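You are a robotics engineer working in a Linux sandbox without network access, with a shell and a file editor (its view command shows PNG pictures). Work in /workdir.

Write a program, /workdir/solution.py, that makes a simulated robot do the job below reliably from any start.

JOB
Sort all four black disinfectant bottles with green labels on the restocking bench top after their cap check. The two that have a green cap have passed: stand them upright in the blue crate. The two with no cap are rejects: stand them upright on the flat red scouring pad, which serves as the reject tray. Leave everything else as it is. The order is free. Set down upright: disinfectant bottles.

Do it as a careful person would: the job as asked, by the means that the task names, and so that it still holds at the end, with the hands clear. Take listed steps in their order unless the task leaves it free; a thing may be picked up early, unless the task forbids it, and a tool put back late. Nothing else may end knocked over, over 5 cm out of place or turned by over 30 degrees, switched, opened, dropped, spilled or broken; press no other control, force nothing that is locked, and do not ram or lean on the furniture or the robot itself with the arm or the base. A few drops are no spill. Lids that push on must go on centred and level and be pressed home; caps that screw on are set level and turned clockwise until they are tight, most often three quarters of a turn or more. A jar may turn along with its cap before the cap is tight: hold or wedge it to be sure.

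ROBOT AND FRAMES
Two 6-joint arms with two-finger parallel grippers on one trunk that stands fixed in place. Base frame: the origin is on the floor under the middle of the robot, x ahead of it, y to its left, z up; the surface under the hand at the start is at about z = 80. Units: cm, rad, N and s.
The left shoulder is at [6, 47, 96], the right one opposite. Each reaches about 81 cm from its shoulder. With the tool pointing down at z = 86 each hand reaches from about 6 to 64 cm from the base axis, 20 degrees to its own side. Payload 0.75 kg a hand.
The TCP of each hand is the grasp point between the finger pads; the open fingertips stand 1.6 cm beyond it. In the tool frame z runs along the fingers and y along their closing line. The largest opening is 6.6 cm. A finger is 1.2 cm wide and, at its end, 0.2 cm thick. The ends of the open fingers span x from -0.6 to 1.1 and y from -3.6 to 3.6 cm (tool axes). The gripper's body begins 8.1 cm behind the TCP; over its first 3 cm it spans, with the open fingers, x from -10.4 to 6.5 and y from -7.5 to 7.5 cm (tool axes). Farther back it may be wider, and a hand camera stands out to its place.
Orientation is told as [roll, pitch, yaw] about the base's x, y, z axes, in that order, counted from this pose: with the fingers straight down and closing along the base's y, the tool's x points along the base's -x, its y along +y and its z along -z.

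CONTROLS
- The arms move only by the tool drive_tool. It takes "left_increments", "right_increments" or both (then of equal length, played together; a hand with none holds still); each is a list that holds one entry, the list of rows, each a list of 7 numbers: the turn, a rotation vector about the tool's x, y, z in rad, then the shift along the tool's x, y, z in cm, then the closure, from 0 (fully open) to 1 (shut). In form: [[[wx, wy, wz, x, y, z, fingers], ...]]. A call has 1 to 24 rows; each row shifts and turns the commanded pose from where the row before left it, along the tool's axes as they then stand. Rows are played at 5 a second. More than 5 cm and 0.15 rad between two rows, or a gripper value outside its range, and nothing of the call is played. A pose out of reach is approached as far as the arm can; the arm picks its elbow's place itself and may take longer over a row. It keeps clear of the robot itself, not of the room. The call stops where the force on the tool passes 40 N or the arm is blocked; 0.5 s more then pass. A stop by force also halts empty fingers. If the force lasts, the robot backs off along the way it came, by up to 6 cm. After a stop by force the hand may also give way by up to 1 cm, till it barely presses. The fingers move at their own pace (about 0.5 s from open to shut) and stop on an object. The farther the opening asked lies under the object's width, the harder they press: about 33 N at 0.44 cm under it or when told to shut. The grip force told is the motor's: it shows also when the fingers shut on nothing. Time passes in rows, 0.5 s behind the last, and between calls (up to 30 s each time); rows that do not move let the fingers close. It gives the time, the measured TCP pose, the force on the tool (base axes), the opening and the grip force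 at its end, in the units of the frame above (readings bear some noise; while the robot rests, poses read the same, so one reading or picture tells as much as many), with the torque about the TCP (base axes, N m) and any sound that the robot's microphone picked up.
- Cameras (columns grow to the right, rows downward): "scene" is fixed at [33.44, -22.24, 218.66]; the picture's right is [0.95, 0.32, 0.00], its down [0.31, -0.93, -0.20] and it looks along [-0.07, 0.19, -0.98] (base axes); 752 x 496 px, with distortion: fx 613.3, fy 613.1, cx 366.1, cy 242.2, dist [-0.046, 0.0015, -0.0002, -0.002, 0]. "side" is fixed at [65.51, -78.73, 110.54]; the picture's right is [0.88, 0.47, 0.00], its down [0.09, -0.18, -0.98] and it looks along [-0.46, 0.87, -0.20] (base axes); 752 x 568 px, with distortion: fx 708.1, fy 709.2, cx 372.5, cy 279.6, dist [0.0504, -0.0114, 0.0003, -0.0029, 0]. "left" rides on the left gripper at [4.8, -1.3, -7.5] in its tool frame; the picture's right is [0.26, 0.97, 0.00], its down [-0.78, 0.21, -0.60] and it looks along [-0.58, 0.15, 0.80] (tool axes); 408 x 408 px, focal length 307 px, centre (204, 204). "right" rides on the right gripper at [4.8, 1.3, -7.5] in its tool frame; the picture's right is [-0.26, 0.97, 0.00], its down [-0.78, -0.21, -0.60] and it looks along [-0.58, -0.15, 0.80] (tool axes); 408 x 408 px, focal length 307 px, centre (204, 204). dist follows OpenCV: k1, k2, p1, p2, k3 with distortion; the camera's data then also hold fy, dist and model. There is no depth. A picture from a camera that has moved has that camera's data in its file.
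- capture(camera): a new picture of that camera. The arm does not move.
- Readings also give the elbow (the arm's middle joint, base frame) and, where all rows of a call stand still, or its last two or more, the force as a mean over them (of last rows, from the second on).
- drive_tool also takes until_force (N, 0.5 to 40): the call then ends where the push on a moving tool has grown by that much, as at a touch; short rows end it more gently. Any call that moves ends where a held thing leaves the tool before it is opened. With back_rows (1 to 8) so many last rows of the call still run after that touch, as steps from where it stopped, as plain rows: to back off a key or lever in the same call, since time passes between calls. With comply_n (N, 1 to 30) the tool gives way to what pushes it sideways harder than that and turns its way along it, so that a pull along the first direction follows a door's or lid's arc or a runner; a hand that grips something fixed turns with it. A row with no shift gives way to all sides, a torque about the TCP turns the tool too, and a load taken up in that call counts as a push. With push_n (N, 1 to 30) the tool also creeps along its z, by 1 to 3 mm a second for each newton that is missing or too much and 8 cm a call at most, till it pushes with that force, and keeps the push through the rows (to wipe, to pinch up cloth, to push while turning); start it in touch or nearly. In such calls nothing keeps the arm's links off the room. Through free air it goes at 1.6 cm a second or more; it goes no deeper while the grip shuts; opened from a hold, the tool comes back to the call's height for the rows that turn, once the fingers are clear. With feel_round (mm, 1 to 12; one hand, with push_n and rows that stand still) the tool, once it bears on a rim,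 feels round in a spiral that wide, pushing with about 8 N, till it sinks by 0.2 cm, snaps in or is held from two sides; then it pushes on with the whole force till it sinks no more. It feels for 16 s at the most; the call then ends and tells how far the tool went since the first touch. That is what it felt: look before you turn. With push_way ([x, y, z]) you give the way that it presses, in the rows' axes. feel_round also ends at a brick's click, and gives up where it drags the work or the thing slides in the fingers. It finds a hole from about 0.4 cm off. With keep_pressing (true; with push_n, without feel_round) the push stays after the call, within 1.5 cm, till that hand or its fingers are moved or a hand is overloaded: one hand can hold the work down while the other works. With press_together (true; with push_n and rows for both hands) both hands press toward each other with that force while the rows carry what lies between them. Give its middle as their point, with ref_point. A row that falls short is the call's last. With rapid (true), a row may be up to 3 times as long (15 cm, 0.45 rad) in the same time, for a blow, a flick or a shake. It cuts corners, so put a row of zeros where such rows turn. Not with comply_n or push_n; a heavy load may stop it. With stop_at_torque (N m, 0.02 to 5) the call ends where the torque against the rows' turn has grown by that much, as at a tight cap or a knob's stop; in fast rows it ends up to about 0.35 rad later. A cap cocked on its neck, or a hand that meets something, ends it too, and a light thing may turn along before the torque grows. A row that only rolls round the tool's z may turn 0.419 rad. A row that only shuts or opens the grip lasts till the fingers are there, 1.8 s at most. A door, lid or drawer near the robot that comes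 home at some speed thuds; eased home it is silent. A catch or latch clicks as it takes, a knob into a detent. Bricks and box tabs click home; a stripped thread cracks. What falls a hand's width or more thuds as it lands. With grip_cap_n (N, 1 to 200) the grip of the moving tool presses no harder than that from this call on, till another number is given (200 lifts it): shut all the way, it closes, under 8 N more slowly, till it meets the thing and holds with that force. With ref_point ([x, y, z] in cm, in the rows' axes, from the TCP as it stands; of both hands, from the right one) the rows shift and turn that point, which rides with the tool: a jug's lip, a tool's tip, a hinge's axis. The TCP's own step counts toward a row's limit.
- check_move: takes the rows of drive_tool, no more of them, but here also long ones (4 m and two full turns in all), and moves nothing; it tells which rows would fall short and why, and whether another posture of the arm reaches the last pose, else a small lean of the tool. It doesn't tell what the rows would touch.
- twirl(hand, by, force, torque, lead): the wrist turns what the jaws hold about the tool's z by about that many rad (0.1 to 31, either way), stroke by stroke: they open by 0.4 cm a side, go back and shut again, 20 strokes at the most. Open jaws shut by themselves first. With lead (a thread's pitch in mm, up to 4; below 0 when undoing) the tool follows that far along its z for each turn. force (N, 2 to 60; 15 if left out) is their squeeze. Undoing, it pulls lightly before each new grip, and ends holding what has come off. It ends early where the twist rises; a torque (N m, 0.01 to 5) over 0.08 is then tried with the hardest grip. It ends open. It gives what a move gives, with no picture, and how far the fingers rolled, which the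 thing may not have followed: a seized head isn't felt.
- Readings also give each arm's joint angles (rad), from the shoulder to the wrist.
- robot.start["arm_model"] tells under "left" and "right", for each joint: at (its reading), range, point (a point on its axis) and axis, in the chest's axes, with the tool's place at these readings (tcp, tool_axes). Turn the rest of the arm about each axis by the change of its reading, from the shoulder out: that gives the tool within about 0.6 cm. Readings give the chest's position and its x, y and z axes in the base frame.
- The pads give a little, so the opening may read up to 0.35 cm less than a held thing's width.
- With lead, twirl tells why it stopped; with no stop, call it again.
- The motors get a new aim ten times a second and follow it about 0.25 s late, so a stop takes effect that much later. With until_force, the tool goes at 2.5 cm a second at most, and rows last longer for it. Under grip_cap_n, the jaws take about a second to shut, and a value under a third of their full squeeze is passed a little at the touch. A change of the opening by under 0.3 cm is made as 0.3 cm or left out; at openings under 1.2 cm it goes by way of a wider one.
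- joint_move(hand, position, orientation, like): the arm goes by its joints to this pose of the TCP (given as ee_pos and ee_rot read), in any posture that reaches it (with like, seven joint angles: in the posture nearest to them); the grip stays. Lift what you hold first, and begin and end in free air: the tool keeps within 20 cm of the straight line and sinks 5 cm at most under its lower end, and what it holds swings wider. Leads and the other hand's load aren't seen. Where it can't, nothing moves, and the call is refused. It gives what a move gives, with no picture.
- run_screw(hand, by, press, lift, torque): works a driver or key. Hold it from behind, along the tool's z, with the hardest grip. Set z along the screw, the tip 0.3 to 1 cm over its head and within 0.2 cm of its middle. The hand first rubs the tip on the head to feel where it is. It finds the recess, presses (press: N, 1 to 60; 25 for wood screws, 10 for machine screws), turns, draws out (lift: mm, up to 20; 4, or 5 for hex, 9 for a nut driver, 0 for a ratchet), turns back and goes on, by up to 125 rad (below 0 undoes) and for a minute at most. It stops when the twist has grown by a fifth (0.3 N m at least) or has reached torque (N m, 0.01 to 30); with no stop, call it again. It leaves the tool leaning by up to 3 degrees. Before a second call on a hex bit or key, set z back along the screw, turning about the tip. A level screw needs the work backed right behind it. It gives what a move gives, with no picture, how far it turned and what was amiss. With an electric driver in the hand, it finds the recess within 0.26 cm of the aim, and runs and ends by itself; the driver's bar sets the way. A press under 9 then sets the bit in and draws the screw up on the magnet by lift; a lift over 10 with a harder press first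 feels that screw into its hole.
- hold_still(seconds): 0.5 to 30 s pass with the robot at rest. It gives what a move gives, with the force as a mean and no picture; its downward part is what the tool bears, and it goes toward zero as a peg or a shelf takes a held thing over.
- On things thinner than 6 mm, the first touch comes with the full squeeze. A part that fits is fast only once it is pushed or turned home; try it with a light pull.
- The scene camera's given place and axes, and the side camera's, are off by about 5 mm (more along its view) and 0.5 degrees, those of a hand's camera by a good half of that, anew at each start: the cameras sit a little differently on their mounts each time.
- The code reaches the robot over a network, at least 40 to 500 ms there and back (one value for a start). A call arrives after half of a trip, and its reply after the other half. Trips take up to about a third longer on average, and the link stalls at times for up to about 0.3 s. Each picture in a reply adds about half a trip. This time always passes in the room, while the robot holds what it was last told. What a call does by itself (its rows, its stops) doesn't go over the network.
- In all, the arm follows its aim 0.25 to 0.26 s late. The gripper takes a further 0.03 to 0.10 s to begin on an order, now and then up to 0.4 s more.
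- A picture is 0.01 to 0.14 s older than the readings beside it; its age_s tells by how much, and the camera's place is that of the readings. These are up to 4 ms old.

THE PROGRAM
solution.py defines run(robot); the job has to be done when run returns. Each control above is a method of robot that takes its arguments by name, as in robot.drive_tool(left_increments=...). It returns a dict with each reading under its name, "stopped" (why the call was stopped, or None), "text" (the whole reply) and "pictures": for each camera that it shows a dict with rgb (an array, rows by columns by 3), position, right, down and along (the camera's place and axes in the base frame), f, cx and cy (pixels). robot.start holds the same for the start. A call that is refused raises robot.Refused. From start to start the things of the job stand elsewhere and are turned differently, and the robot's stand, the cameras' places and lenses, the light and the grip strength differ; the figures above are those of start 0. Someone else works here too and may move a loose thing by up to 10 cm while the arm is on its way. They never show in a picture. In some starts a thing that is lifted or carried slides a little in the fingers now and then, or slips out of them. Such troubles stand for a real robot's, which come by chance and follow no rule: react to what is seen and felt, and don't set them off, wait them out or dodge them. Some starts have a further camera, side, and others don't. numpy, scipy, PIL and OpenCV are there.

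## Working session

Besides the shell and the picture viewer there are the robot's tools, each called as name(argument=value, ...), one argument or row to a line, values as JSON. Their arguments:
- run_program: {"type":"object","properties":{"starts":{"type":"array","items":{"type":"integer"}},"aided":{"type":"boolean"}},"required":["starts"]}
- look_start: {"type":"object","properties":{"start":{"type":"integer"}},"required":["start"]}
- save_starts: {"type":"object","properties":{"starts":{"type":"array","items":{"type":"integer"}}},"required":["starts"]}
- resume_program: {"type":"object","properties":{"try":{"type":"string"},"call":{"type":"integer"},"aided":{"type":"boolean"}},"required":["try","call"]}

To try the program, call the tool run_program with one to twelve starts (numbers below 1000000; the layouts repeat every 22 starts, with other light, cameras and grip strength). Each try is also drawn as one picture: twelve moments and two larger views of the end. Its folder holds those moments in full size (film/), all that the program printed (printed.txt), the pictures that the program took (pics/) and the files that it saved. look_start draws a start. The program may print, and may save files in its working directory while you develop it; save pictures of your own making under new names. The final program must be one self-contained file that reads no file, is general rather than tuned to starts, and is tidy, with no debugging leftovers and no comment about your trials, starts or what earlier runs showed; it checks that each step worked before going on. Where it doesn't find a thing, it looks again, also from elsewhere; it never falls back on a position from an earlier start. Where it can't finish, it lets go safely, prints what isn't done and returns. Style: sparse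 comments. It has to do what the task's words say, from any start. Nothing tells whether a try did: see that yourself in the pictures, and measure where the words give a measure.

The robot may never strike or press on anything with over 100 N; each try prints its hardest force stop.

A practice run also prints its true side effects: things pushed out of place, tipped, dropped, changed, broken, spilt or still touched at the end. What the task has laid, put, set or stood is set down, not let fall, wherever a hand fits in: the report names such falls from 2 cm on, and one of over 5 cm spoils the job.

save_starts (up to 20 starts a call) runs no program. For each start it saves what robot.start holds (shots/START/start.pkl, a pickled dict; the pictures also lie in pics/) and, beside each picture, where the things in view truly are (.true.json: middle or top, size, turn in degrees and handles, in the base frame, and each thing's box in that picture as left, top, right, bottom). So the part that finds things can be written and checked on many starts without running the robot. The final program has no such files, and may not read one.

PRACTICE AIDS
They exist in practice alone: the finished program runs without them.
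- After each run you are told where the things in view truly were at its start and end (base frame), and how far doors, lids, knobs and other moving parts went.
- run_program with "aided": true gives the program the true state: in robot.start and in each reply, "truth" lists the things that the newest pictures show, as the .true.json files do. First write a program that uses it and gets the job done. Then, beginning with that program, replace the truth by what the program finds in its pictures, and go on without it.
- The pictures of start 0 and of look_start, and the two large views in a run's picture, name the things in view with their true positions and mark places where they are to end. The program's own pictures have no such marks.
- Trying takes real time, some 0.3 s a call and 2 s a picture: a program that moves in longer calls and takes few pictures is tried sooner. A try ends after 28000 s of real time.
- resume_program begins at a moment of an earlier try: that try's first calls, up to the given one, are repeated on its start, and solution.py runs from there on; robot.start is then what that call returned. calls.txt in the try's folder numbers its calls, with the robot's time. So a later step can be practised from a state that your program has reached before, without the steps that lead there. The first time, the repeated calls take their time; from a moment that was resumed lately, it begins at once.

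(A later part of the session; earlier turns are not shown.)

```bash
cd /workdir && cat parts/10_head.py parts/20_see.py
```

```text
"""Sort four disinfectant bottles: capped ones into the crate, open ones onto the pad."""
from contextlib import suppress
from copy import copy
from dataclasses import dataclass, field, replace
from itertools import product

import cv2
import numpy as np
from scipy.ndimage import binary_fill_holes, map_coordinates
from scipy.optimize import minimize
from scipy.sparse import coo_matrix
from scipy.sparse.csgraph import dijkstra
from scipy.spatial.transform import Rotation

BENCH_Z = 80.0
PAD_HALF, PAD_TOP = np.array([7.5, 5.0]), BENCH_Z + 0.9
CRATE_HALF, CRATE_INNER = np.array([17.0, 13.0]), np.array([15.1, 11.1])
CRATE_FLOOR, CRATE_RIM = BENCH_Z + 1.2, BENCH_Z + 12.0
BODY_R, BASE_R = 3.1, 2.7
WAIST_HEIGHT, GRIP_HEIGHT = 7.3, 17.7
UP = np.array([0.0, 0.0, 1.0])
NOWHERE = np.array([500.0, 0.0, 0.0])


@dataclass(eq=False)
class Bottle:
    foot: np.ndarray
    capped: bool
    axis: np.ndarray = field(default_factory=UP.copy)

    @property
    def neck(self):
        return self.foot + GRIP_HEIGHT * self.axis

    @property
    def waist(self):
        return self.foot + WAIST_HEIGHT * self.axis

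    @property
    def lies(self):
        return self.axis[2] < 0.5


@dataclass
class World:
    bottles: list
    pad: np.ndarray  # x, y, heading of the long side
    crate: np.ndarray
    failed_grips: tuple = ()

    def without(self, bottle):
        return replace(self, bottles=[b for b in self.bottles if b is not bottle])

    def lacks(self, capped):
        return 2 - sum(b.capped == capped for b in self.bottles)


@dataclass
class Clues:
    earlier: list  # bottles seen before
    false_necks: list  # places at which the hand camera found no bottle
    mishap: bool = False  # a bottle may have fallen


def norm(v):
    return np.linalg.norm(v, axis=-1)


def unit(v):
    return v / np.maximum(norm(v), 1e-9)[..., None]


def planar_axes(frame):
    c, s = np.cos(frame[2]), np.sin(frame[2])
    return np.array([[c, s], [-s, c]])


def to_local(frame, xy):
    return (xy[..., :2] - frame[:2]) @ planar_axes(frame).T


def to_base(frame, local):
    return frame[:2] + np.asarray(local) @ planar_axes(frame)


def outside(frame, half, xy):
    """Signed distance from a rectangle."""
    over = np.abs(to_local(frame, xy)) - half
    return norm(np.maximum(over, 0)) + np.minimum(over.max(-1), 0)


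def floor_height(world, xy):
    on_pad = np.where(outside(world.pad, PAD_HALF, xy) < 0, PAD_TOP, BENCH_Z)
    return np.where(outside(world.crate, CRATE_HALF, xy) < 0, CRATE_FLOOR, on_pad)


def distance(xy, places):
    return min((norm(xy[:2] - place[:2]) for place in places), default=np.inf)


# Seeing

DARK, LABEL, CAP, RED, BLUE = range(5)
BLACK = 2.1  # beyond this darkness, differences are only gloss
# Circles (height, radius) whose hulls make up a bottle.
BODY = [(0.1, BASE_R), (0.7, 3.08), (11.9, BODY_R), (13.9, 2.8), (16.3, 1.4)]
NECK = [(16.3, 1.35), (18.6, 1.35)]
LID = [(16.8, 1.8), (18.8, 1.8), (19.0, 1.65)]
LABEL_R, LABEL_LOW, LABEL_HIGH = 3.0, 3.6, 11.0
# Tool frame, y counted from a finger's inner face: its silhouette in the hand camera, and its root.
FINGER_EDGE = np.array([(1.34, 1.38, -1.17), (0.86, 0.0, 1.5), (-0.1, -0.05, 1.4), (-1.11, 0.22, -1.44)])
FINGER_ROOT = np.array([(-1.7, 0.2, -5.0), (1.7, 3.5, -5.0), (-1.7, 3.5, -5.0)])
SEARCH_X, SEARCH_Y = (23.0, 82.0), (-56.0, 56.0)


def without_cast(rgb):
    tint = np.log(rgb[::4, ::4] + 5).reshape(-1, 3)
    tint -= tint.mean(1, keepdims=True)
    greys = tint[np.ptp(tint, axis=1) < 0.6]
    return rgb * np.exp(-np.median(greys, axis=0)) if len(greys) else rgb


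class View:
    def __init__(self, picture):
        self.eye = np.array(picture["position"], float)
        self.frame = np.array([picture["right"], picture["down"], picture["along"]], float)
        self.focal = np.array([picture["f"], picture.get("fy", picture["f"])])
        self.centre = np.array([picture["cx"], picture["cy"]]) - 0.5
        self.lens = picture.get("dist", np.zeros(5))
        r, g, b = cv2.split(without_cast(cv2.GaussianBlur(np.float32(picture["rgb"]), (0, 0), 0.8)))
        bright = np.maximum(np.maximum(r, g), b) + 10
        self.maps = np.dstack([
            np.log(np.percentile(bright, 70) / bright) / 0.7,
            np.clip(np.minimum(np.minimum(g - b, 2.5 * (r - b)), 5 * (g - r)) / (0.45 * bright), 0, 1.5),
            np.clip(np.minimum(np.minimum(g - r, 1.8 * (g - b)), g + 2 * b - 3 * r) / (0.45 * bright), 0, 1.5),
            np.clip(np.minimum(r - b, r + b - 2 * g) / (0.45 * bright), 0, 1.5) * (r > b),
            np.clip(np.minimum(b - r, 1.5 * b - 2 * g + 0.5 * r) / (0.36 * bright), 0, 1.5)]).astype(np.float32)
        self.hidden = np.zeros(r.shape, np.uint8)

    def project(self, points):
        local = (points - self.eye) @ self.frame.T
        x, y = np.moveaxis(np.clip(local[..., :2] / np.maximum(local[..., 2:], 0.5), -1.5, 1.5), -1, 0)
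        k1, k2, p1, p2, k3 = self.lens
        r2 = x * x + y * y
        gain = 1 + r2 * (k1 + r2 * (k2 + r2 * k3)) + 2 * p1 * y + 2 * p2 * x
        return np.stack([x * gain + p2 * r2, y * gain + p1 * r2], -1) * self.focal + self.centre

    def pixels_per_cm(self, points):
        return self.focal[0] / np.maximum((points - self.eye) @ self.frame[2], 1.0)

    def at(self, pixels, kind):
        where = np.broadcast_arrays(pixels[..., 1], pixels[..., 0], kind)
        return map_coordinates(self.maps, where, order=1, mode="nearest")

    def shows(self, pixels):
        return map_coordinates(self.hidden, [pixels[..., 1], pixels[..., 0]], order=0, cval=1) == 0

    def cover(self, mask, points, grow=1):
        hull = cv2.convexHull(np.int32(self.project(points).round()))
        cv2.fillConvexPoly(mask, hull, 1)
        cv2.polylines(mask, [hull], True, 1, grow)

    def hide_balls(self, centres, radii):
        for centre, radius in zip(centres, radii + 1.2):
            if unit(centre - self.eye) @ self.frame[2] > 0.6:
                pixel = np.int32(self.project(centre)).tolist()
                cv2.circle(self.hidden, pixel, int(radius * self.pixels_per_cm(centre)), 1, -1)


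def square_to(axis):
    """Two directions across an axis; across a level one, the second is level too."""
    first = unit(np.cross(axis, [0.0, 1.0, 0.0] if abs(axis[1]) < 0.8 else [1.0, 0.0, 0.0]))
    return np.array([first, np.cross(axis, first)])


def rings(circles, foot, axis=UP, count=40):
    angle = np.linspace(0, 2 * np.pi, count, endpoint=False)
    spokes = np.c_[np.cos(angle), np.sin(angle)] @ square_to(axis)
    return np.vstack([foot + height * axis + radius * spokes for height, radius in circles])


def outline(view, bottle):
    """Points on a bottle's visible edges, their outward normals in the picture and the colour inside."""
    foot, axis, capped = bottle.foot, bottle.axis, bottle.capped
    solids = [rings(circles, foot, axis) for circles in (BODY, LID if capped else NECK)]
    shadows = [np.float32(view.project(solid)) for solid in solids]
    hulls = [cv2.convexHull(shadow, returnPoints=False)[:, 0] for shadow in shadows]

    def clear_of(part, points):
        hull = shadows[part][hulls[part]]
        return np.array([cv2.pointPolygonTest(hull, p, True) < -1 for p in view.project(points).tolist()], bool)

    edges = []
    for part, (solid, shadow, hull) in enumerate(zip(solids, shadows, hulls)):
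        loop = np.r_[hull, hull[0]]
        run = np.r_[0, np.cumsum(norm(np.diff(shadow[loop], axis=0)))]
        marks = np.linspace(0, run[-1], 40 if part else 90, endpoint=False)
        near = view.pixels_per_cm(solid[loop])
        points = np.stack([np.interp(marks, run, c * near) / np.interp(marks, run, near) for c in solid[loop].T], -1)
        pixels = view.project(points)
        normals = unit(np.roll(pixels, -1, 0) - np.roll(pixels, 1, 0))[:, ::-1] * [1, -1]
        normals *= np.sign((normals * (pixels - pixels.mean(0))).sum())
        height = (points - foot) @ axis
        kinds = np.where((height > LABEL_LOW) & (height < LABEL_HIGH), LABEL, CAP if part and capped else DARK)
        keep = clear_of(1 - part, points) | (kinds == CAP) & (unit(view.eye - bottle.neck) @ axis > -0.6)
        edges.append((points[keep], normals[keep], kinds[keep]))
    for height, way in ((LABEL_LOW, -1), (LABEL_HIGH, 1)):
        points = rings([(height, LABEL_R)], foot, axis)
        facing = (unit(points - foot - height * axis) * unit(view.eye - points)).sum(-1) > 0.2
        points = points[facing & clear_of(1, points)]
        edges.append((points, unit(view.project(points + way * axis) - view.project(points)),
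                      np.full(len(points), LABEL)))
    points, normals, kinds = (np.concatenate(column) for column in zip(*edges))
    if norm(np.cross(axis, unit(view.eye - foot))) < 0.15:
        kinds[kinds == LABEL] = DARK
    return points, normals, kinds


def edge_support(view, points, normals, kinds, reach):
    """Share of the edge points in view at which the picture changes as it should."""
    pixels = view.project(points)
    inner, outer = (np.minimum(view.at(pixels + way * normals, kinds), BLACK) for way in (-reach, reach))
    seen = view.shows(pixels)
    return (np.clip((inner - outer) / 0.5, -0.5, 1) * seen).sum(-1) / (seen.sum(-1) + 4)


def edge_step(view, points, normals, kinds, span, offset, spread, levers=0, axis=UP):
    """Improve an offset (shift x, y, z, two tilts) by the picture's edges within span pixels of the points."""
    pixels = view.project(points)
    steps = np.arange(-span, span + 0.01, 0.5)
    line = pixels[:, None] + steps[:, None] * normals[:, None]
    fall = view.at(line - normals[:, None], kinds[:, None]) - view.at(line + normals[:, None], kinds[:, None])
    vote = np.maximum(fall * np.exp(-0.5 * (steps / span) ** 2), 1e-3) ** 6
    miss = vote @ steps / vote.sum(1)
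    weight = np.clip(fall.max(1) / 0.2 - 0.3, 0, 1) * view.shows(pixels)
    slope = np.stack([((view.project(points + 0.01 * e) - pixels) * normals).sum(-1) / 0.01 for e in np.eye(3)], -1)
    slope = np.c_[slope, slope @ square_to(axis).T * levers]
    prior, change = np.diag(12 / np.square(spread)), np.zeros(5)
    for _ in range(4):
        trust = weight / (1 + ((miss - slope @ change) / (0.3 * span)) ** 2) ** 2
        change = np.linalg.solve(slope.T * trust @ slope + prior, slope.T @ (trust * miss) - prior @ offset)
    return offset + change


def fit_bottle(view, guess, spread, reach, shift=(0, 0, 0)):
    """Fit a bottle's outline. spread: how far the neck (x, y, z) and the axis (two tilts) may be off."""
    def placed():
        axis = unit(guess.axis + offset[3:] @ square_to(guess.axis))
        return Bottle(guess.neck + offset[:3] - GRIP_HEIGHT * axis, guess.capped, axis)

    offset = np.r_[shift, 0.0, 0.0]
    for share in (1.0, 0.7, 0.5, 0.3, 0.2, 0.15):
        bottle = placed()
        edges = outline(view, bottle)
        span = max(share * reach * view.pixels_per_cm(guess.neck), 2.5)
        levers = (edges[0] - bottle.neck) @ bottle.axis[:, None]
        offset = edge_step(view, *edges, span, offset, spread, levers, guess.axis)
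    return placed(), edge_support(view, *outline(view, placed()), 2.5)


def likeness(view, feet, axis=UP):
    """How well the colours suit a bottle with its foot at these places, and how much of it is in view."""
    sight = unit(view.eye - feet - 9 * axis)
    across = unit(np.cross(axis, sight + 1e-6))
    toward = np.cross(across, axis)
    height, radius, rise, turn = np.array([
        (*band, turn) for turn in np.radians(np.arange(0, 360, 40)) for band in
        [(1.8, 3.1, 0), (4.8, 3, 0), (7.3, 3, 0), (9.8, 3, 0), (12.7, 3, 0.15), (15, 2.1, 0.55)]]).T[..., None]
    spokes = np.cos(turn) * toward[:, None] + np.sin(turn) * across[:, None]
    pixels = view.project(feet[:, None] + height * axis + radius * spokes)
    area = np.maximum(((np.cos(rise) * spokes + np.sin(rise) * axis) * sight[:, None]).sum(-1) - 0.1, 0) * radius[:, 0]
    labelled = (height[:, 0] > LABEL_LOW) & (height[:, 0] < LABEL_HIGH)
    green, cap = (np.clip(2 * view.at(pixels, kind), 0, 1) for kind in (LABEL, CAP))
    sides = [feet + z * axis + 4.3 * way * across for z in (2, 12) for way in (-1, 1)]
    ends = [feet + z * axis + way * (3.2 * np.cross(sight, across) + 3 * across * side)
            for z, way in ((0, -1), (14, 1)) for side in (-1, 1)]
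    around = np.percentile(view.at(view.project(np.stack(sides + ends, 1)), DARK), 40, axis=1)
    black = np.clip((view.at(pixels, DARK) - np.maximum(around, 0.4)[:, None]) / 0.7, 0, 1)
    match = np.where(labelled, green, np.maximum(black * (1 - green), cap * (height[:, 0] > 12)))
    seen = area * view.shows(pixels)
    return (match * seen).sum(1) / (seen.sum(1) + 1e-6), seen.sum(1) / area.sum(1)


def cap_share(view, feet, axis=UP):
    crown = rings([(18.0, 0.6), (18.6, 1.0)], np.zeros(3), axis, 8)
    return np.mean(view.at(view.project(feet[..., None, :] + crown), CAP) > 0.5, -1)


def obscured(view, bottle, world):
    """The view without what the crate's walls and nearer bottles hide of this bottle."""
    view = copy(view)
    view.hidden = view.hidden.copy()
    for other in world.bottles:
        if norm((other.foot - view.eye)[:2]) < norm((bottle.foot - view.eye)[:2]):
            cover_bottle(view, view.hidden, other)
    corners = crate_box(world.crate)
    for a, b in ((0, 1), (1, 2), (2, 3), (3, 0)):
        facing = np.cross(corners[b] - corners[a], UP)
        if ((view.eye - corners[a]) @ facing) * ((bottle.foot - corners[a]) @ facing) < 0:
            view.cover(view.hidden, corners[[a, b, a + 4, b + 4]], 5)
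    return view


def examine(view, bottle, world, reach=0.8):
    """The bottle as fitted to a far view, how well it matches, and the share of it that is in sight."""
    view = obscured(view, bottle, world)
    foot = np.r_[bottle.foot[:2], floor_height(world, bottle.foot) + BODY_R * bottle.lies]
    spread = [2 * reach, 2 * reach, 1e-3, 1e-4, 0.2 if bottle.lies else 1e-4]
    bottle, edges = fit_bottle(view, replace(bottle, foot=foot), spread, reach)
    (match,), (seen,) = likeness(view, bottle.foot[None], bottle.axis)
    return bottle, match * edges, seen


def bottle_candidates(view, world):
    xy = np.stack(np.meshgrid(np.arange(*SEARCH_X), np.arange(*SEARCH_Y)), -1).reshape(-1, 2)
    feet = np.c_[xy, floor_height(world, xy)]
    match, seen = likeness(view, feet)
    cap = cap_share(view, feet)
    promise = match * np.minimum(seen / 0.5, 1) * np.maximum(outside(world.crate, CRATE_HALF, xy) > 1.5, 2 * cap)
    candidates = []
    while len(candidates) < 16 and promise.max() > 0.35:
        best = promise.argmax()
        promise[norm(xy - xy[best]) < 3.5] = 0
        candidates.append(examine(view, Bottle(feet[best], bool(cap[best] > 0.25)), world, 1.2)[0])
    return [b for b in candidates if b.foot[0] > SEARCH_X[0]]


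def fallen_candidates(view, world):
    explained = view.hidden.copy()
    for bottle in world.bottles:
        cover_bottle(view, explained, bottle)
    green = cv2.blur(np.float32((view.maps[..., LABEL] > 0.4) & (explained == 0)), (15, 15))
    xy = np.stack(np.meshgrid(np.arange(SEARCH_X[0] - 8, SEARCH_X[1]), np.arange(*SEARCH_Y)), -1).reshape(-1, 2)
    labels = np.c_[xy, floor_height(world, xy) + BODY_R]
    labels = labels[map_coordinates(green, view.project(labels).T[::-1], order=0) > 0.2]
    guesses = []
    for heading in np.radians(np.arange(0, 360, 10)) if len(labels) else []:
        axis = np.array([np.cos(heading), np.sin(heading), 0])
        feet = labels - WAIST_HEIGHT * axis
        match, seen = likeness(view, feet, axis)
        foot = feet[np.argmax(match * np.minimum(seen / 0.5, 1))]
        guesses.append(Bottle(foot, bool(cap_share(view, foot, axis) > 0.25), axis))
    fits = [examine(view, guess, world, 1.5) for guess in guesses]
    return [bottle for bottle, score, _ in fits if score > 0.4 and view.shows(view.project(bottle.neck[None]))]


def spot_bottles(view, world, clues):
    """Add the bottles that the world lacks."""
    def rate(candidate):
        bottle, score, seen = examine(view, candidate, world)
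        expected = any(norm(b.neck - bottle.neck) < 2 for b in clues.earlier if b.capped == bottle.capped)
        doubted = sum(norm(neck - bottle.neck) < 2 for neck in clues.false_necks)
        cap = cap_share(view, bottle.foot, bottle.axis)
        score *= min(seen / 0.3, 1) * (1.7 * cap if bottle.capped else 1 - cap)
        return bottle, score * 1.7 ** expected * 0.55 ** doubted

    def admit(candidates, enough):
        while True:
            taken = [b.waist for b in world.bottles]
            rated = [rate(b) for b in candidates if world.lacks(b.capped)]
            rated = [(b, score) for b, score in rated if distance(b.waist, taken) > 5.3]
            candidates = [b for b, _ in rated]
            best, score = max(rated, key=lambda pair: pair[1], default=(None, 0))
            if score < enough:
                return candidates
            world.bottles.append(best)

    world, first = replace(world, bottles=list(world.bottles)), len(world.bottles)
    unsure = admit(clues.earlier + bottle_candidates(view, world), 0.7)
    if clues.mishap and len(world.bottles) < 4:
        unsure += fallen_candidates(view, world)
    admit(unsure, 0.3)
    for i in range(first, len(world.bottles)):
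        world.bottles[i] = examine(view, world.bottles[i], world)[0]
    return world


def cover_bottle(view, mask, bottle, grow=3):
    for circles in (BODY, LID):
        view.cover(mask, rings(circles, bottle.foot, bottle.axis), grow)


def box(frame, half, top, taper=0.0):
    corners = np.array([[-1, -1], [-1, 1], [1, 1], [1, -1]])
    return np.vstack([np.c_[to_base(frame, corners * (half - inset)), np.full(4, z)]
                      for inset, z in ((taper, BENCH_Z), (0, top))])


def pad_box(frame):
    return box(frame, PAD_HALF, PAD_TOP)


def crate_box(frame):
    return box(frame, CRATE_HALF, CRATE_RIM, 1.0)


def spot_box(view, colour, corners, hidden):
    """Place and heading of a coloured box, or NOWHERE."""
    mask = np.uint8(view.maps[..., colour] > 0.5)
    closed = cv2.morphologyEx(cv2.morphologyEx(mask, cv2.MORPH_OPEN, np.ones((3, 3))), cv2.MORPH_CLOSE, np.ones((5, 5)))
    inside = np.maximum(np.clip(2 * view.maps[..., colour] - 0.6, 0, 1), binary_fill_holes(closed) & (closed == 0))
    weight = np.where(hidden, inside, 2 * inside - 1)
    running = np.pad(np.cumsum(weight, 1), ((1, 1), (1, 0)))
    share = (np.arange(40)[:, None, None] + 0.5) / 40

    def fill(frame):
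        hull = cv2.convexHull(np.float32(view.project(corners(frame))))[:, 0].astype(float)
        sides = np.roll(hull, -1, 0) - hull
        line = hull + share * sides
        total = map_coordinates(running, [line[..., 1] + 1, line[..., 0] + 0.5], order=1, mode="nearest")
        return total.mean(0) @ sides[:, 1], line[..., 0].mean(0) @ sides[:, 1]

    shape = corners(np.zeros(3))
    xy = np.stack(np.meshgrid(np.arange(*SEARCH_X), np.arange(*SEARCH_Y)), -1)
    pixels = view.project(np.dstack([xy, np.full(xy.shape[:2], shape[:, 2].mean())]))
    plan = map_coordinates(inside, [pixels[..., 1], pixels[..., 0]], order=1)
    middle = xy.reshape(-1, 2)[cv2.GaussianBlur(plan, (0, 0), 0.7 * shape[:, 1].max(), borderType=cv2.BORDER_CONSTANT).argmax()]

    def climb(frame, size, tries):
        simplex = frame + size * np.vstack([np.zeros(3), np.diag([1, 1, 0.1])])
        return minimize(lambda f: -fill(f)[0], frame, method="Nelder-Mead",
                        options={"initial_simplex": simplex, "maxfev": tries, "xatol": 0.005, "fatol": 0.5})

    rough = min((climb(np.r_[middle, turn], 2.5, 70) for turn in np.arange(6) * np.pi / 6), key=lambda r: r.fun)
    frame = climb(rough.x, 0.5, 150).x
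    total, area = fill(frame)
    return frame if total > 0.15 * area > 20 and frame[0] < SEARCH_X[1] else NOWHERE


def spot_pad(view, world):
    hidden = view.hidden | (view.maps[..., [LABEL, CAP, BLUE]].max(-1) > 0.7) | (view.maps[..., DARK] > 1.5)
    for bottle in world.bottles:
        cover_bottle(view, hidden, bottle)
    return spot_box(view, RED, pad_box, hidden)


def spot_missing(view, world, clues):
    """Add what this view shows of the things that the world still lacks."""
    if world.crate is NOWHERE:
        world = replace(world, crate=spot_box(view, BLUE, crate_box, view.hidden))
    if world.pad is NOWHERE:
        draft = spot_bottles(view, replace(world, pad=spot_pad(view, world)), clues)
        world = replace(world, pad=spot_pad(view, draft))
    return spot_bottles(view, world, clues)


def spot_changes(view, world):
    """Bring the world up to date from a partly hidden view, going only by what shows at a new place."""
    def latest(colour, corners, old, new):
        before, after = np.zeros((2, *view.hidden.shape), np.uint8)
        view.cover(before, corners(old), 7)
        view.cover(after, corners(new))
        gained = np.sum((view.maps[..., colour] > 0.5) & (after > before))
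        return new if new is not NOWHERE and gained > 3 * view.pixels_per_cm(corners(old)[0]) ** 2 else old

    world = replace(world, pad=latest(RED, pad_box, world.pad, spot_pad(view, world)),
                    crate=latest(BLUE, crate_box, world.crate, spot_box(view, BLUE, crate_box, view.hidden)))
    known = [b.foot for b in world.bottles]
    rated = [examine(view, b, world) for b in bottle_candidates(view, replace(world, bottles=[]))]
    new = [b for b, score, seen in rated if score > 0.45 and seen > 0.5 and distance(b.foot, known) > 2]
    return replace(world, bottles=world.bottles + new)


def hide_fingers(view, tcp, axes, width):
    for side in (-1, 1):
        corners = (np.vstack([FINGER_EDGE, FINGER_ROOT]) + [0, width / 2, 0]) * [1, side, 1]
        view.cover(view.hidden, tcp + corners @ axes.T, 11)


def mounting_error(view, tcp, axes):
    """How far a hand camera sits from its given place, in the tool frame, going by the open fingers."""
    points, normals = [], []
    for side in (-1, 1):
        corners = tcp + ((FINGER_EDGE + [0, 3.3, 0]) * [1, side, 1]) @ axes.T
        for a, b, count in zip(corners, corners[1:], (16, 10, 16)):
            points += list(np.linspace(a, b, count + 2)[1:-1])
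            normals += [side * unit(view.project(b) - view.project(a))[::-1] * [-1, 1]] * count
    offset = np.zeros(5)
    for span in (22, 16, 10, 6, 4):
        offset = edge_step(view, points + offset[:3], np.array(normals), np.full(len(points), DARK), span,
                           offset, np.full(5, 0.4))
    return -offset[:3] @ axes


def sight_bottle(view, guess, reach):
    """A bottle close to the camera, within reach of the guess, and the fit's support."""
    span = np.arange(-reach, reach + 0.01, reach / 7)
    shifts = np.array([s for s in product(span, span, np.arange(-2.5, 2.1, 0.5)) if norm(s[:2]) <= reach])
    points, normals, kinds = outline(view, guess)
    promise = edge_support(view, points + shifts[:, None], normals, kinds, 0.4 * view.pixels_per_cm(guess.neck))
    seeds, spread = [np.zeros(3)], [reach, reach, 1.5, 0.08, 0.08]
    for _ in range(3):
        seeds.append(shifts[promise.argmax()])
        promise[norm(shifts - seeds[-1]) < 0.4 + 0.3 * reach] = -1
    fits = [fit_bottle(view, guess, spread, 0.6, seed) for seed in seeds]
    return max(fits, key=lambda fit: fit[1] - 0.04 * norm((fit[0].neck - guess.neck) / spread[:3]) ** 2)
```

```bash
cd /workdir && cat parts/30_plan.py
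```

```text
# Planning. A pose is [x, y, z, swing, lean]: the tool leans out from straight down,
# in a direction that is swung from the one pointing away from the shoulder.

SHOULDER = {"left": np.array([6.0, 47.0, 96.0]), "right": np.array([6.0, -47.0, 96.0])}
UPPER_ARM, FOREARM, WRIST_TO_TCP = 30.6, 30.0, 20.0
TOOL_DOWN = np.diag([-1.0, 1.0, -1.0])
SAG, LIFT, TRAVEL_Z = 1.5, 4.5, 107.0
# Balls (x, y, z, radius in the tool frame) that cover the open gripper.
HAND_BALLS = np.array(
    [[x, side * y, z, r] for side in (-1, 1) for x, y, z, r in
     [(0.2, 3.4, 0.8, 0.8), (0, 4.0, -2.4, 1.5), (0, 4.5, -6.0, 2.4), (0, 5.2, -10.0, 3.1), (0, 1.8, -10.0, 3.1)]]
    + [[5.0, 0, -8.8, 2.2], [-8.0, 0, -13.0, 4.0], [0, 0, -15.0, 3.6], [0, 0, -20.0, 4.0]])


def tool_axes(hand, pose):
    away = pose[..., :2] - SHOULDER[hand][:2]
    heading = np.arctan2(away[..., 1], away[..., 0]) + pose[..., 3]
    ch, sh, cl, sl = np.cos(heading), np.sin(heading), np.cos(pose[..., 4]), np.sin(pose[..., 4])
    columns = [(-cl * ch, -cl * sh, -sl), (-sh, ch, 0 * ch), (sl * ch, sl * sh, -cl)]
    return np.stack([np.stack(c, -1) for c in columns], -1)


def swing_for(hand, place, heading):
    away = place - SHOULDER[hand]
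    return (heading - np.arctan2(away[..., 1], away[..., 0]) + np.pi) % (2 * np.pi) - np.pi


def posture(hand, pose):
    """Whether the arm reaches the poses well inside its joint ranges, its elbow, and how far it stretches."""
    along = tool_axes(hand, pose)[..., 2]
    wrist = pose[..., :3] - WRIST_TO_TCP * along
    span = wrist - SHOULDER[hand]
    out = unit(span * [1, 1, 0])
    bend = np.arccos(np.clip((norm(span) ** 2 - UPPER_ARM ** 2 - FOREARM ** 2) / (2 * UPPER_ARM * FOREARM), -1, 1))
    upper = np.arccos(unit(span)[..., 2]) - np.arctan2(FOREARM * np.sin(bend), UPPER_ARM + FOREARM * np.cos(bend))
    elbow = SHOULDER[hand] + UPPER_ARM * (np.sin(upper)[..., None] * out + np.cos(upper)[..., None] * UP)
    fore, side = unit(wrist - elbow), np.cross(UP, out)
    pitch = np.arccos(np.clip((fore * along).sum(-1), -1, 1))
    roll = np.arctan2((side * along).sum(-1), (np.cross(side, fore) * along).sum(-1))
    steady = (np.abs(pose[..., 3]) < 1e-3) | ((pitch > 0.2) & (np.abs(roll) < 2.0))
    reached = ((norm(span) < 58) & (norm(span[..., :2]) > 9) & (bend < 2.55) & (upper > -0.9)
               & (pitch < 2.1) & steady)
    return reached, elbow, norm(span)


def arm_balls(hand, tcp, axes, elbow):
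    wrist = tcp - WRIST_TO_TCP * axes[..., 2]
    share = np.linspace(0.15, 1, 6)[:, None]
    links = [a[..., None, :] + share * (elbow - a)[..., None, :] for a in (wrist, SHOULDER[hand])]
    on_hand = tcp[..., None, :] + np.einsum("...ij,kj->...ki", axes, HAND_BALLS[:, :3])
    return np.concatenate([on_hand] + links, -2), np.r_[HAND_BALLS[:, 3], np.full(2 * len(share), 3.8)]


def gap(world, points, radius=0.0):
    """Distance from the things on the bench to level discs at these points."""
    def apart(level, top):
        return np.hypot(np.maximum(level - radius, 0), np.maximum(points[..., 2] - top, 0))

    wall = np.maximum(outside(world.crate, CRATE_HALF, points), -outside(world.crate, CRATE_INNER, points))
    gaps = [apart(wall, CRATE_RIM)]
    for bottle in world.bottles:
        off, axis = (points - bottle.foot)[..., :2], bottle.axis[:2]
        level = norm(off - np.clip(off @ axis, 0, GRIP_HEIGHT)[..., None] * axis)
        tiers = [(BODY_R, BODY_R)] if bottle.lies else [(BODY_R, 14.5), (1.8, 19.0)]
        gaps += [apart(level - width, bottle.foot[2] + height) for width, height in tiers]
    return np.min(gaps, 0)


def room(hand, pose, world, loaded=False):
    """Clearance of the arm, and of the bottle that it holds; below zero where out of reach."""
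    reached, elbow, _ = posture(hand, pose)
    centres, radii = arm_balls(hand, pose[..., :3], tool_axes(hand, pose), elbow)
    free = (gap(world, centres) - radii).min(-1)
    if loaded:
        free = np.minimum(free, gap(world, pose[..., :3] - (GRIP_HEIGHT + SAG) * UP, BODY_R))
    return np.where(reached, free, -1.0)


def shifted(pose, by):
    moved = np.array(pose, float)
    moved[..., :3] += by
    return moved


def overhead(pose):
    return shifted(pose, max(TRAVEL_Z - pose[2], 0) * UP)


def grip_poses(foot):
    angles = product(np.radians([0, -20, 20, -40, 40]), np.radians(np.arange(15, 81, 5)))
    return np.array([np.r_[foot + GRIP_HEIGHT * UP, swing, lean] for swing, lean in angles])


def way_out(hand, pose):
    """From a bottle's neck back along the fingers and up, no higher than keeps it in the hand camera's view."""
    axes = tool_axes(hand, pose)
    back = (0.25 * axes[..., 0] - axes[..., 2]) * [1, 1, 0]
    rise = np.minimum(1.45 * np.cos(pose[..., 4:]), 1) * UP
    return [pose, shifted(pose, 4.0 * back + 3.8 * rise), shifted(pose, 8.5 * back + 8.0 * rise)]


def densify(path, step=1.0):
    legs = [np.linspace(a, b, int(norm((b - a)[:3]) / step) + 2)[1:] for a, b in zip(path[:-1], path[1:])]
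    return np.vstack([path[0]] + legs)


def beyond_known(world, places, points):
    """Signed distance from the part of the bench that lies between the job's things and these places."""
    corners = [p[:2] for p in (*places, world.pad, world.crate, *(b.foot for b in world.bottles))]
    hull = cv2.convexHull(np.float32(corners))
    return np.array([-cv2.pointPolygonTest(hull, xy, True) for xy in points[:, :2].tolist()])


def carry_path(hand, start, goal, world):
    """The way for a held bottle, round or over the other things, or None."""
    def toll(poses):
        stray = beyond_known(world, [start, goal], poses)
        free = np.full(len(poses), -1.0)
        free[stray < 9] = room(hand, poses[stray < 9], world, loaded=True)
        price = ((1 + np.maximum(4 - free, 0) ** 2 + 0.5 * np.maximum(stray - 2, 0))
                 * np.interp(poses[:, 2] - low, [1.2, 4, 20], [1, 4, 6]))
        at_end = np.minimum(norm(poses - start), norm(poses - goal)) < 2
        return np.where((free > 0.7) | at_end, price, np.inf)

    def cost(path):
        poses = densify(path)
        return (toll(poses[1:]) * np.maximum(norm(np.diff(poses[:, :3], axis=0)), 1e-6)).sum()

    low = min(start[2], goal[2])
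    grid = np.stack(np.meshgrid(np.arange(24, 82, 2.0), np.arange(-56, 57, 2.0), low + np.arange(0, 21, 4.0),
                                start[3], start[4], indexing="ij"), -1)[:, :, :, 0, 0]
    nodes = grid.reshape(-1, 5)
    price = toll(nodes)
    index = np.pad(np.where(np.isfinite(price), np.arange(len(nodes)), -1).reshape(grid.shape[:3]), 1,
                   constant_values=-1)
    pairs = np.hstack([np.stack([index.ravel(), np.roll(index, step, (0, 1, 2)).ravel()])
                       for step in product((-1, 0, 1), repeat=3) if step > (0, 0, 0)])
    a, b = pairs[:, (pairs >= 0).all(0)]
    graph = coo_matrix((norm(nodes[a] - nodes[b]) * (price[a] + price[b]) / 2, (a, b)), shape=(len(nodes),) * 2)
    first, last = (np.argmin(norm(nodes - end) + 0.05 * price) for end in (start, goal))
    length, before = dijkstra(graph, directed=False, indices=last, return_predecessors=True)
    if not np.isfinite(length[first]):
        return None
    chain = [first]
    while chain[-1] != last:
        chain.append(before[chain[-1]])
    rough = [start] + list(nodes[chain]) + [goal]
    legs = [cost(rough[i:i + 2]) for i in range(len(rough) - 1)]
    path, i = [start], 0
    while i < len(legs):
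        i = next(j for j in range(len(legs), i, -1)
                 if j == i + 1 or cost([rough[i], rough[j]]) < 1.02 * sum(legs[i:j]))
        path.append(rough[i])
    return path if np.isfinite(cost(path)) else None


def in_place(bottle, world, margin):
    if bottle.lies:
        return False
    if bottle.capped:
        return outside(world.crate, CRATE_INNER, bottle.foot) < -1
    return outside(world.pad, PAD_HALF, bottle.foot) < -margin


def free_spots(capped, hand, world):
    """Places for a bottle's foot in the crate or on the pad, the best first."""
    if capped:
        spots = [np.r_[to_base(world.crate, local), CRATE_FLOOR]
                 for local in product((-9.0, -5.5, 5.5, 9.0), (-4.5, 0.0, 4.5))]
        spots = [s for s in spots if gap(world, s, BODY_R) > 2.5]
        return sorted(spots, key=lambda s: 0.1 * norm(s - SHOULDER[hand]) - min(gap(world, s, BODY_R), 6))
    spots, outward = [], np.linspace(0, 0.6, 7)
    for corner in product((-1, 1), repeat=2):
        line = np.c_[to_base(world.pad, np.c_[3.7 + outward, 0.9 + 1.3 * outward] * corner), np.full(7, PAD_TOP)]
        spots += list(line[gap(world, line, BODY_R) > 1.3 - outward][:1])
    return sorted(spots, key=lambda s: -0.05 * norm(s - SHOULDER[hand]) - min(gap(world, s, BODY_R), 3))


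def bench_spots(world, origin):
    """Free places on the bench for a bottle that came from origin."""
    spots = np.array([origin] + [(x, y, BENCH_Z) for x in range(30, 55, 4) for y in range(-28, 29, 4)])
    free = ((gap(world, spots, BODY_R) > 3.5) & (outside(world.pad, PAD_HALF, spots) > 5)
            & (outside(world.crate, CRATE_HALF, spots) > 0) & (beyond_known(world, [origin], spots) < 0))
    free[0] = gap(world, origin, BODY_R) > 0.3
    spots[:, 2] = floor_height(world, spots)
    return list(spots[free])


@dataclass(eq=False)
class Move:
    hand: str
    bottle: Bottle
    pick: np.ndarray
    put: np.ndarray
    cost: float
    by_waist: bool = False


def grip_room(hand, poses, world):
    marks = np.array([shifted(poses, LIFT * UP)] + way_out(hand, poses))
    return room(hand, np.concatenate([marks, (marks[1:] + marks[:-1]) / 2]), world).min(0)


def failures(world, picks, per_rad=12):
    """How often grips like these have failed."""
    off = picks[..., None, :] - np.reshape(world.failed_grips, (-1, 5))
    return (norm(off * [1, 1, 1, per_rad, per_rad]) < 2).sum(-1)


def options(hand, bottle, spots, world):
    """Grips with which this hand can both take the bottle and stand it on one of the spots."""
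    rest = world.without(bottle)
    picks = grip_poses(bottle.foot)
    at_pick = grip_room(hand, picks, rest)
    usable = (at_pick > 1) & (failures(world, picks) < 4)
    for rank, spot in enumerate(spots if usable.any() else []):
        puts = grip_poses(spot)[usable]
        free = np.minimum(at_pick[usable], grip_room(hand, puts, rest))
        stretch = posture(hand, shifted([picks[usable], puts], LIFT * UP))[2].max(0)
        costs = (puts[:, 4] + 0.6 * np.abs(puts[:, 3]) + 0.05 * rank + 0.4 * np.maximum(2.5 - free, 0)
                 + 0.12 * np.maximum(stretch - 56.5, 0) + 0.1 * failures(world, picks[usable]) ** 2)
        for i in np.flatnonzero(free > 1):
            yield Move(hand, bottle, picks[usable][i], puts[i], costs[i])


def sorting_moves(world, bottles):
    return (move for b in bottles for hand in SHOULDER
            for move in options(hand, b, free_spots(b.capped, hand, world.without(b)), world))


def outcome(move, world):
    placed = Bottle(move.put[:3] - GRIP_HEIGHT * UP, move.bottle.capped)
    return replace(world, bottles=world.without(move.bottle).bottles + [placed])


def can_carry(move, world):
    ends = (shifted(pose, LIFT * UP) for pose in (move.pick, move.put))
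    return carry_path(move.hand, *ends, world.without(move.bottle)) is not None


def next_move(world, waiting):
    """The move that is easiest together with the one that it leaves for the other bottle of its kind."""
    for capped in (False, True):
        kind = [b for b in waiting if b.capped == capped]
        ranked, tried = [], {}
        for move in sorted(sorting_moves(world, kind), key=lambda m: m.cost):
            key = (move.bottle, *move.put[:2].round(1))
            if key not in tried:
                others = [b for b in kind if b is not move.bottle]
                tried[key] = min((m.cost for m in sorting_moves(outcome(move, world), others)), default=9 * len(others))
            ranked.append((move.cost ** 2 + tried[key] ** 2, move))
        for _, move in sorted(ranked, key=lambda r: r[0])[:25]:
            if can_carry(move, world):
                return move
    return None


def righting_arc(hand, bottle, heading, lean, world):
    """Poses that swing a lying bottle up over its foot, drawing the foot along where room or reach is lacking."""
    level = unit(bottle.axis * [1, 1, 0])
    hinge = np.r_[bottle.foot[:2], floor_height(world, bottle.foot)]
    rise = np.linspace(np.arcsin(bottle.axis[2]), np.pi / 2, 7)[:, None]
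    for draw in range(17):
        necks = (hinge + draw * np.sin(rise) * level + GRIP_HEIGHT * (np.cos(rise) * level + np.sin(rise) * UP)
                 + BODY_R * (np.cos(rise) * UP - np.sin(rise) * level))
        arc = np.c_[necks, swing_for(hand, necks, heading), np.full(len(necks), lean)]
        if (gap(world, necks[-1] - GRIP_HEIGHT * UP, BODY_R) > 1
                and posture(hand, np.vstack([arc, shifted(arc[-1], LIFT * UP)]))[0].all()):
            break
    return arc


def crosswise_grips(world):
    """For each lying bottle: a hand, whether it leans toward the neck (1) or the foot (-1), heading and lean."""
    for bottle, hand, way, lean in product(world.bottles, SHOULDER, (-1, 1), np.radians([-15, 0, 15, 30, 40])):
        if bottle.lies:
            yield bottle, hand, way, np.arctan2(way * bottle.axis[1], way * bottle.axis[0]), lean


def low_room(hand, poses, world):
    """Clearance for coming down to a lying bottle and going on through the poses."""
    if np.abs(poses[:, 3]).max() > 2.3 or failures(world, poses[0], 0) > 1:
        return -1.0
    away = way_out(hand, poses[0])
    return room(hand, densify([overhead(away[2]), *away[:0:-1], *poses, shifted(poses[-1], LIFT * UP)]), world).min()


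def righting_move(world, vacated):
    """A move that stands a fallen bottle up again. vacated: places where bottles stood before."""
    moves = []
    for bottle, hand, way, heading, lean in crosswise_grips(world):
        rest = world.without(bottle)
        arc = righting_arc(hand, bottle, heading, lean, rest)
        free = low_room(hand, arc, rest)
        if free < 0.7:
            continue
        spots = free_spots(bottle.capped, hand, rest) + bench_spots(rest, (vacated or [bottle.foot])[-1])
        puts = np.array([np.r_[spot + GRIP_HEIGHT * UP, arc[-1, 3:]] for spot in spots]).reshape(-1, 5)
        cost = abs(lean - 0.26) + 0.2 * (way + abs(arc[0, 3])) + 0.4 * max(2.5 - free, 0)
        moves += [(Move(hand, bottle, arc[0], put, cost + 0.03 * norm(put - arc[-1])), arc[-1])
                  for put in puts[grip_room(hand, puts, rest) > 1]]
    ranked = sorted(moves, key=lambda pair: pair[0].cost)[:15]
    return next((move for move, upright in ranked if can_carry(replace(move, pick=upright), world)), None)


def shunting_move(world, vacated):
    """A move that draws a fallen bottle, held by its waist, to where it can be stood up."""
    moves, share = [], np.linspace(0, 1, 4)[:, None]
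    for bottle, hand, _, heading, lean in crosswise_grips(world):
        rest = world.without(bottle)
        for shift in rings([(0, 6), (0, 12)], 0, count=8):
            waists = bottle.waist + share * shift
            sweep = waists[:, None] + np.arange(-5, 11, 3)[:, None] * bottle.axis
            free = np.minimum(gap(rest, sweep, BODY_R), outside(world.pad, PAD_HALF, sweep) - 2).min(1)
            stray = beyond_known(rest, vacated, sweep[-1]).max()
            poses = np.c_[waists, swing_for(hand, waists, heading), np.full(4, lean)]
            if free[1:].min() > 0.5 and low_room(hand, poses, rest) > 0.7:
                moves.append(Move(hand, bottle, poses[0], poses[-1], max(stray, 0) + 0.3 * norm(shift) + 9 * abs(lean)))
    for move in sorted(moves, key=lambda m: m.cost)[:12]:
        moved = replace(move.bottle, foot=move.bottle.foot + (move.put - move.pick)[:3])
        if righting_move(replace(world, bottles=world.without(move.bottle).bottles + [moved]), vacated):
            return replace(move, by_waist=True)
    return None


def relay_move(world, waiting):
    """A move to a place on the bench from which a bottle can then be sorted."""
    for bottle in waiting:
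        spots = bench_spots(world.without(bottle), bottle.foot)
        moves = [min(options(hand, bottle, [spot], world), key=lambda m: m.cost, default=None)
                 for hand in SHOULDER for spot in spots]
        ranked = []
        for move in filter(None, moves):
            after = outcome(move, world)
            ranked += [(max(move.cost, m.cost), move) for m in sorting_moves(after, after.bottles[-1:])]
        for move in list(dict.fromkeys(move for _, move in sorted(ranked, key=lambda r: r[0])))[:10]:
            if can_carry(move, world):
                return move
    return None


def unsorted(world, margin):
    waiting = [b for b in world.bottles if not in_place(b, world, margin)]
    placed = replace(world, bottles=[b for b in world.bottles if b not in waiting])
    if placed.lacks(False) and not free_spots(False, "right", placed):
        waiting += [b for b in placed.bottles if not b.capped]
    return waiting
```

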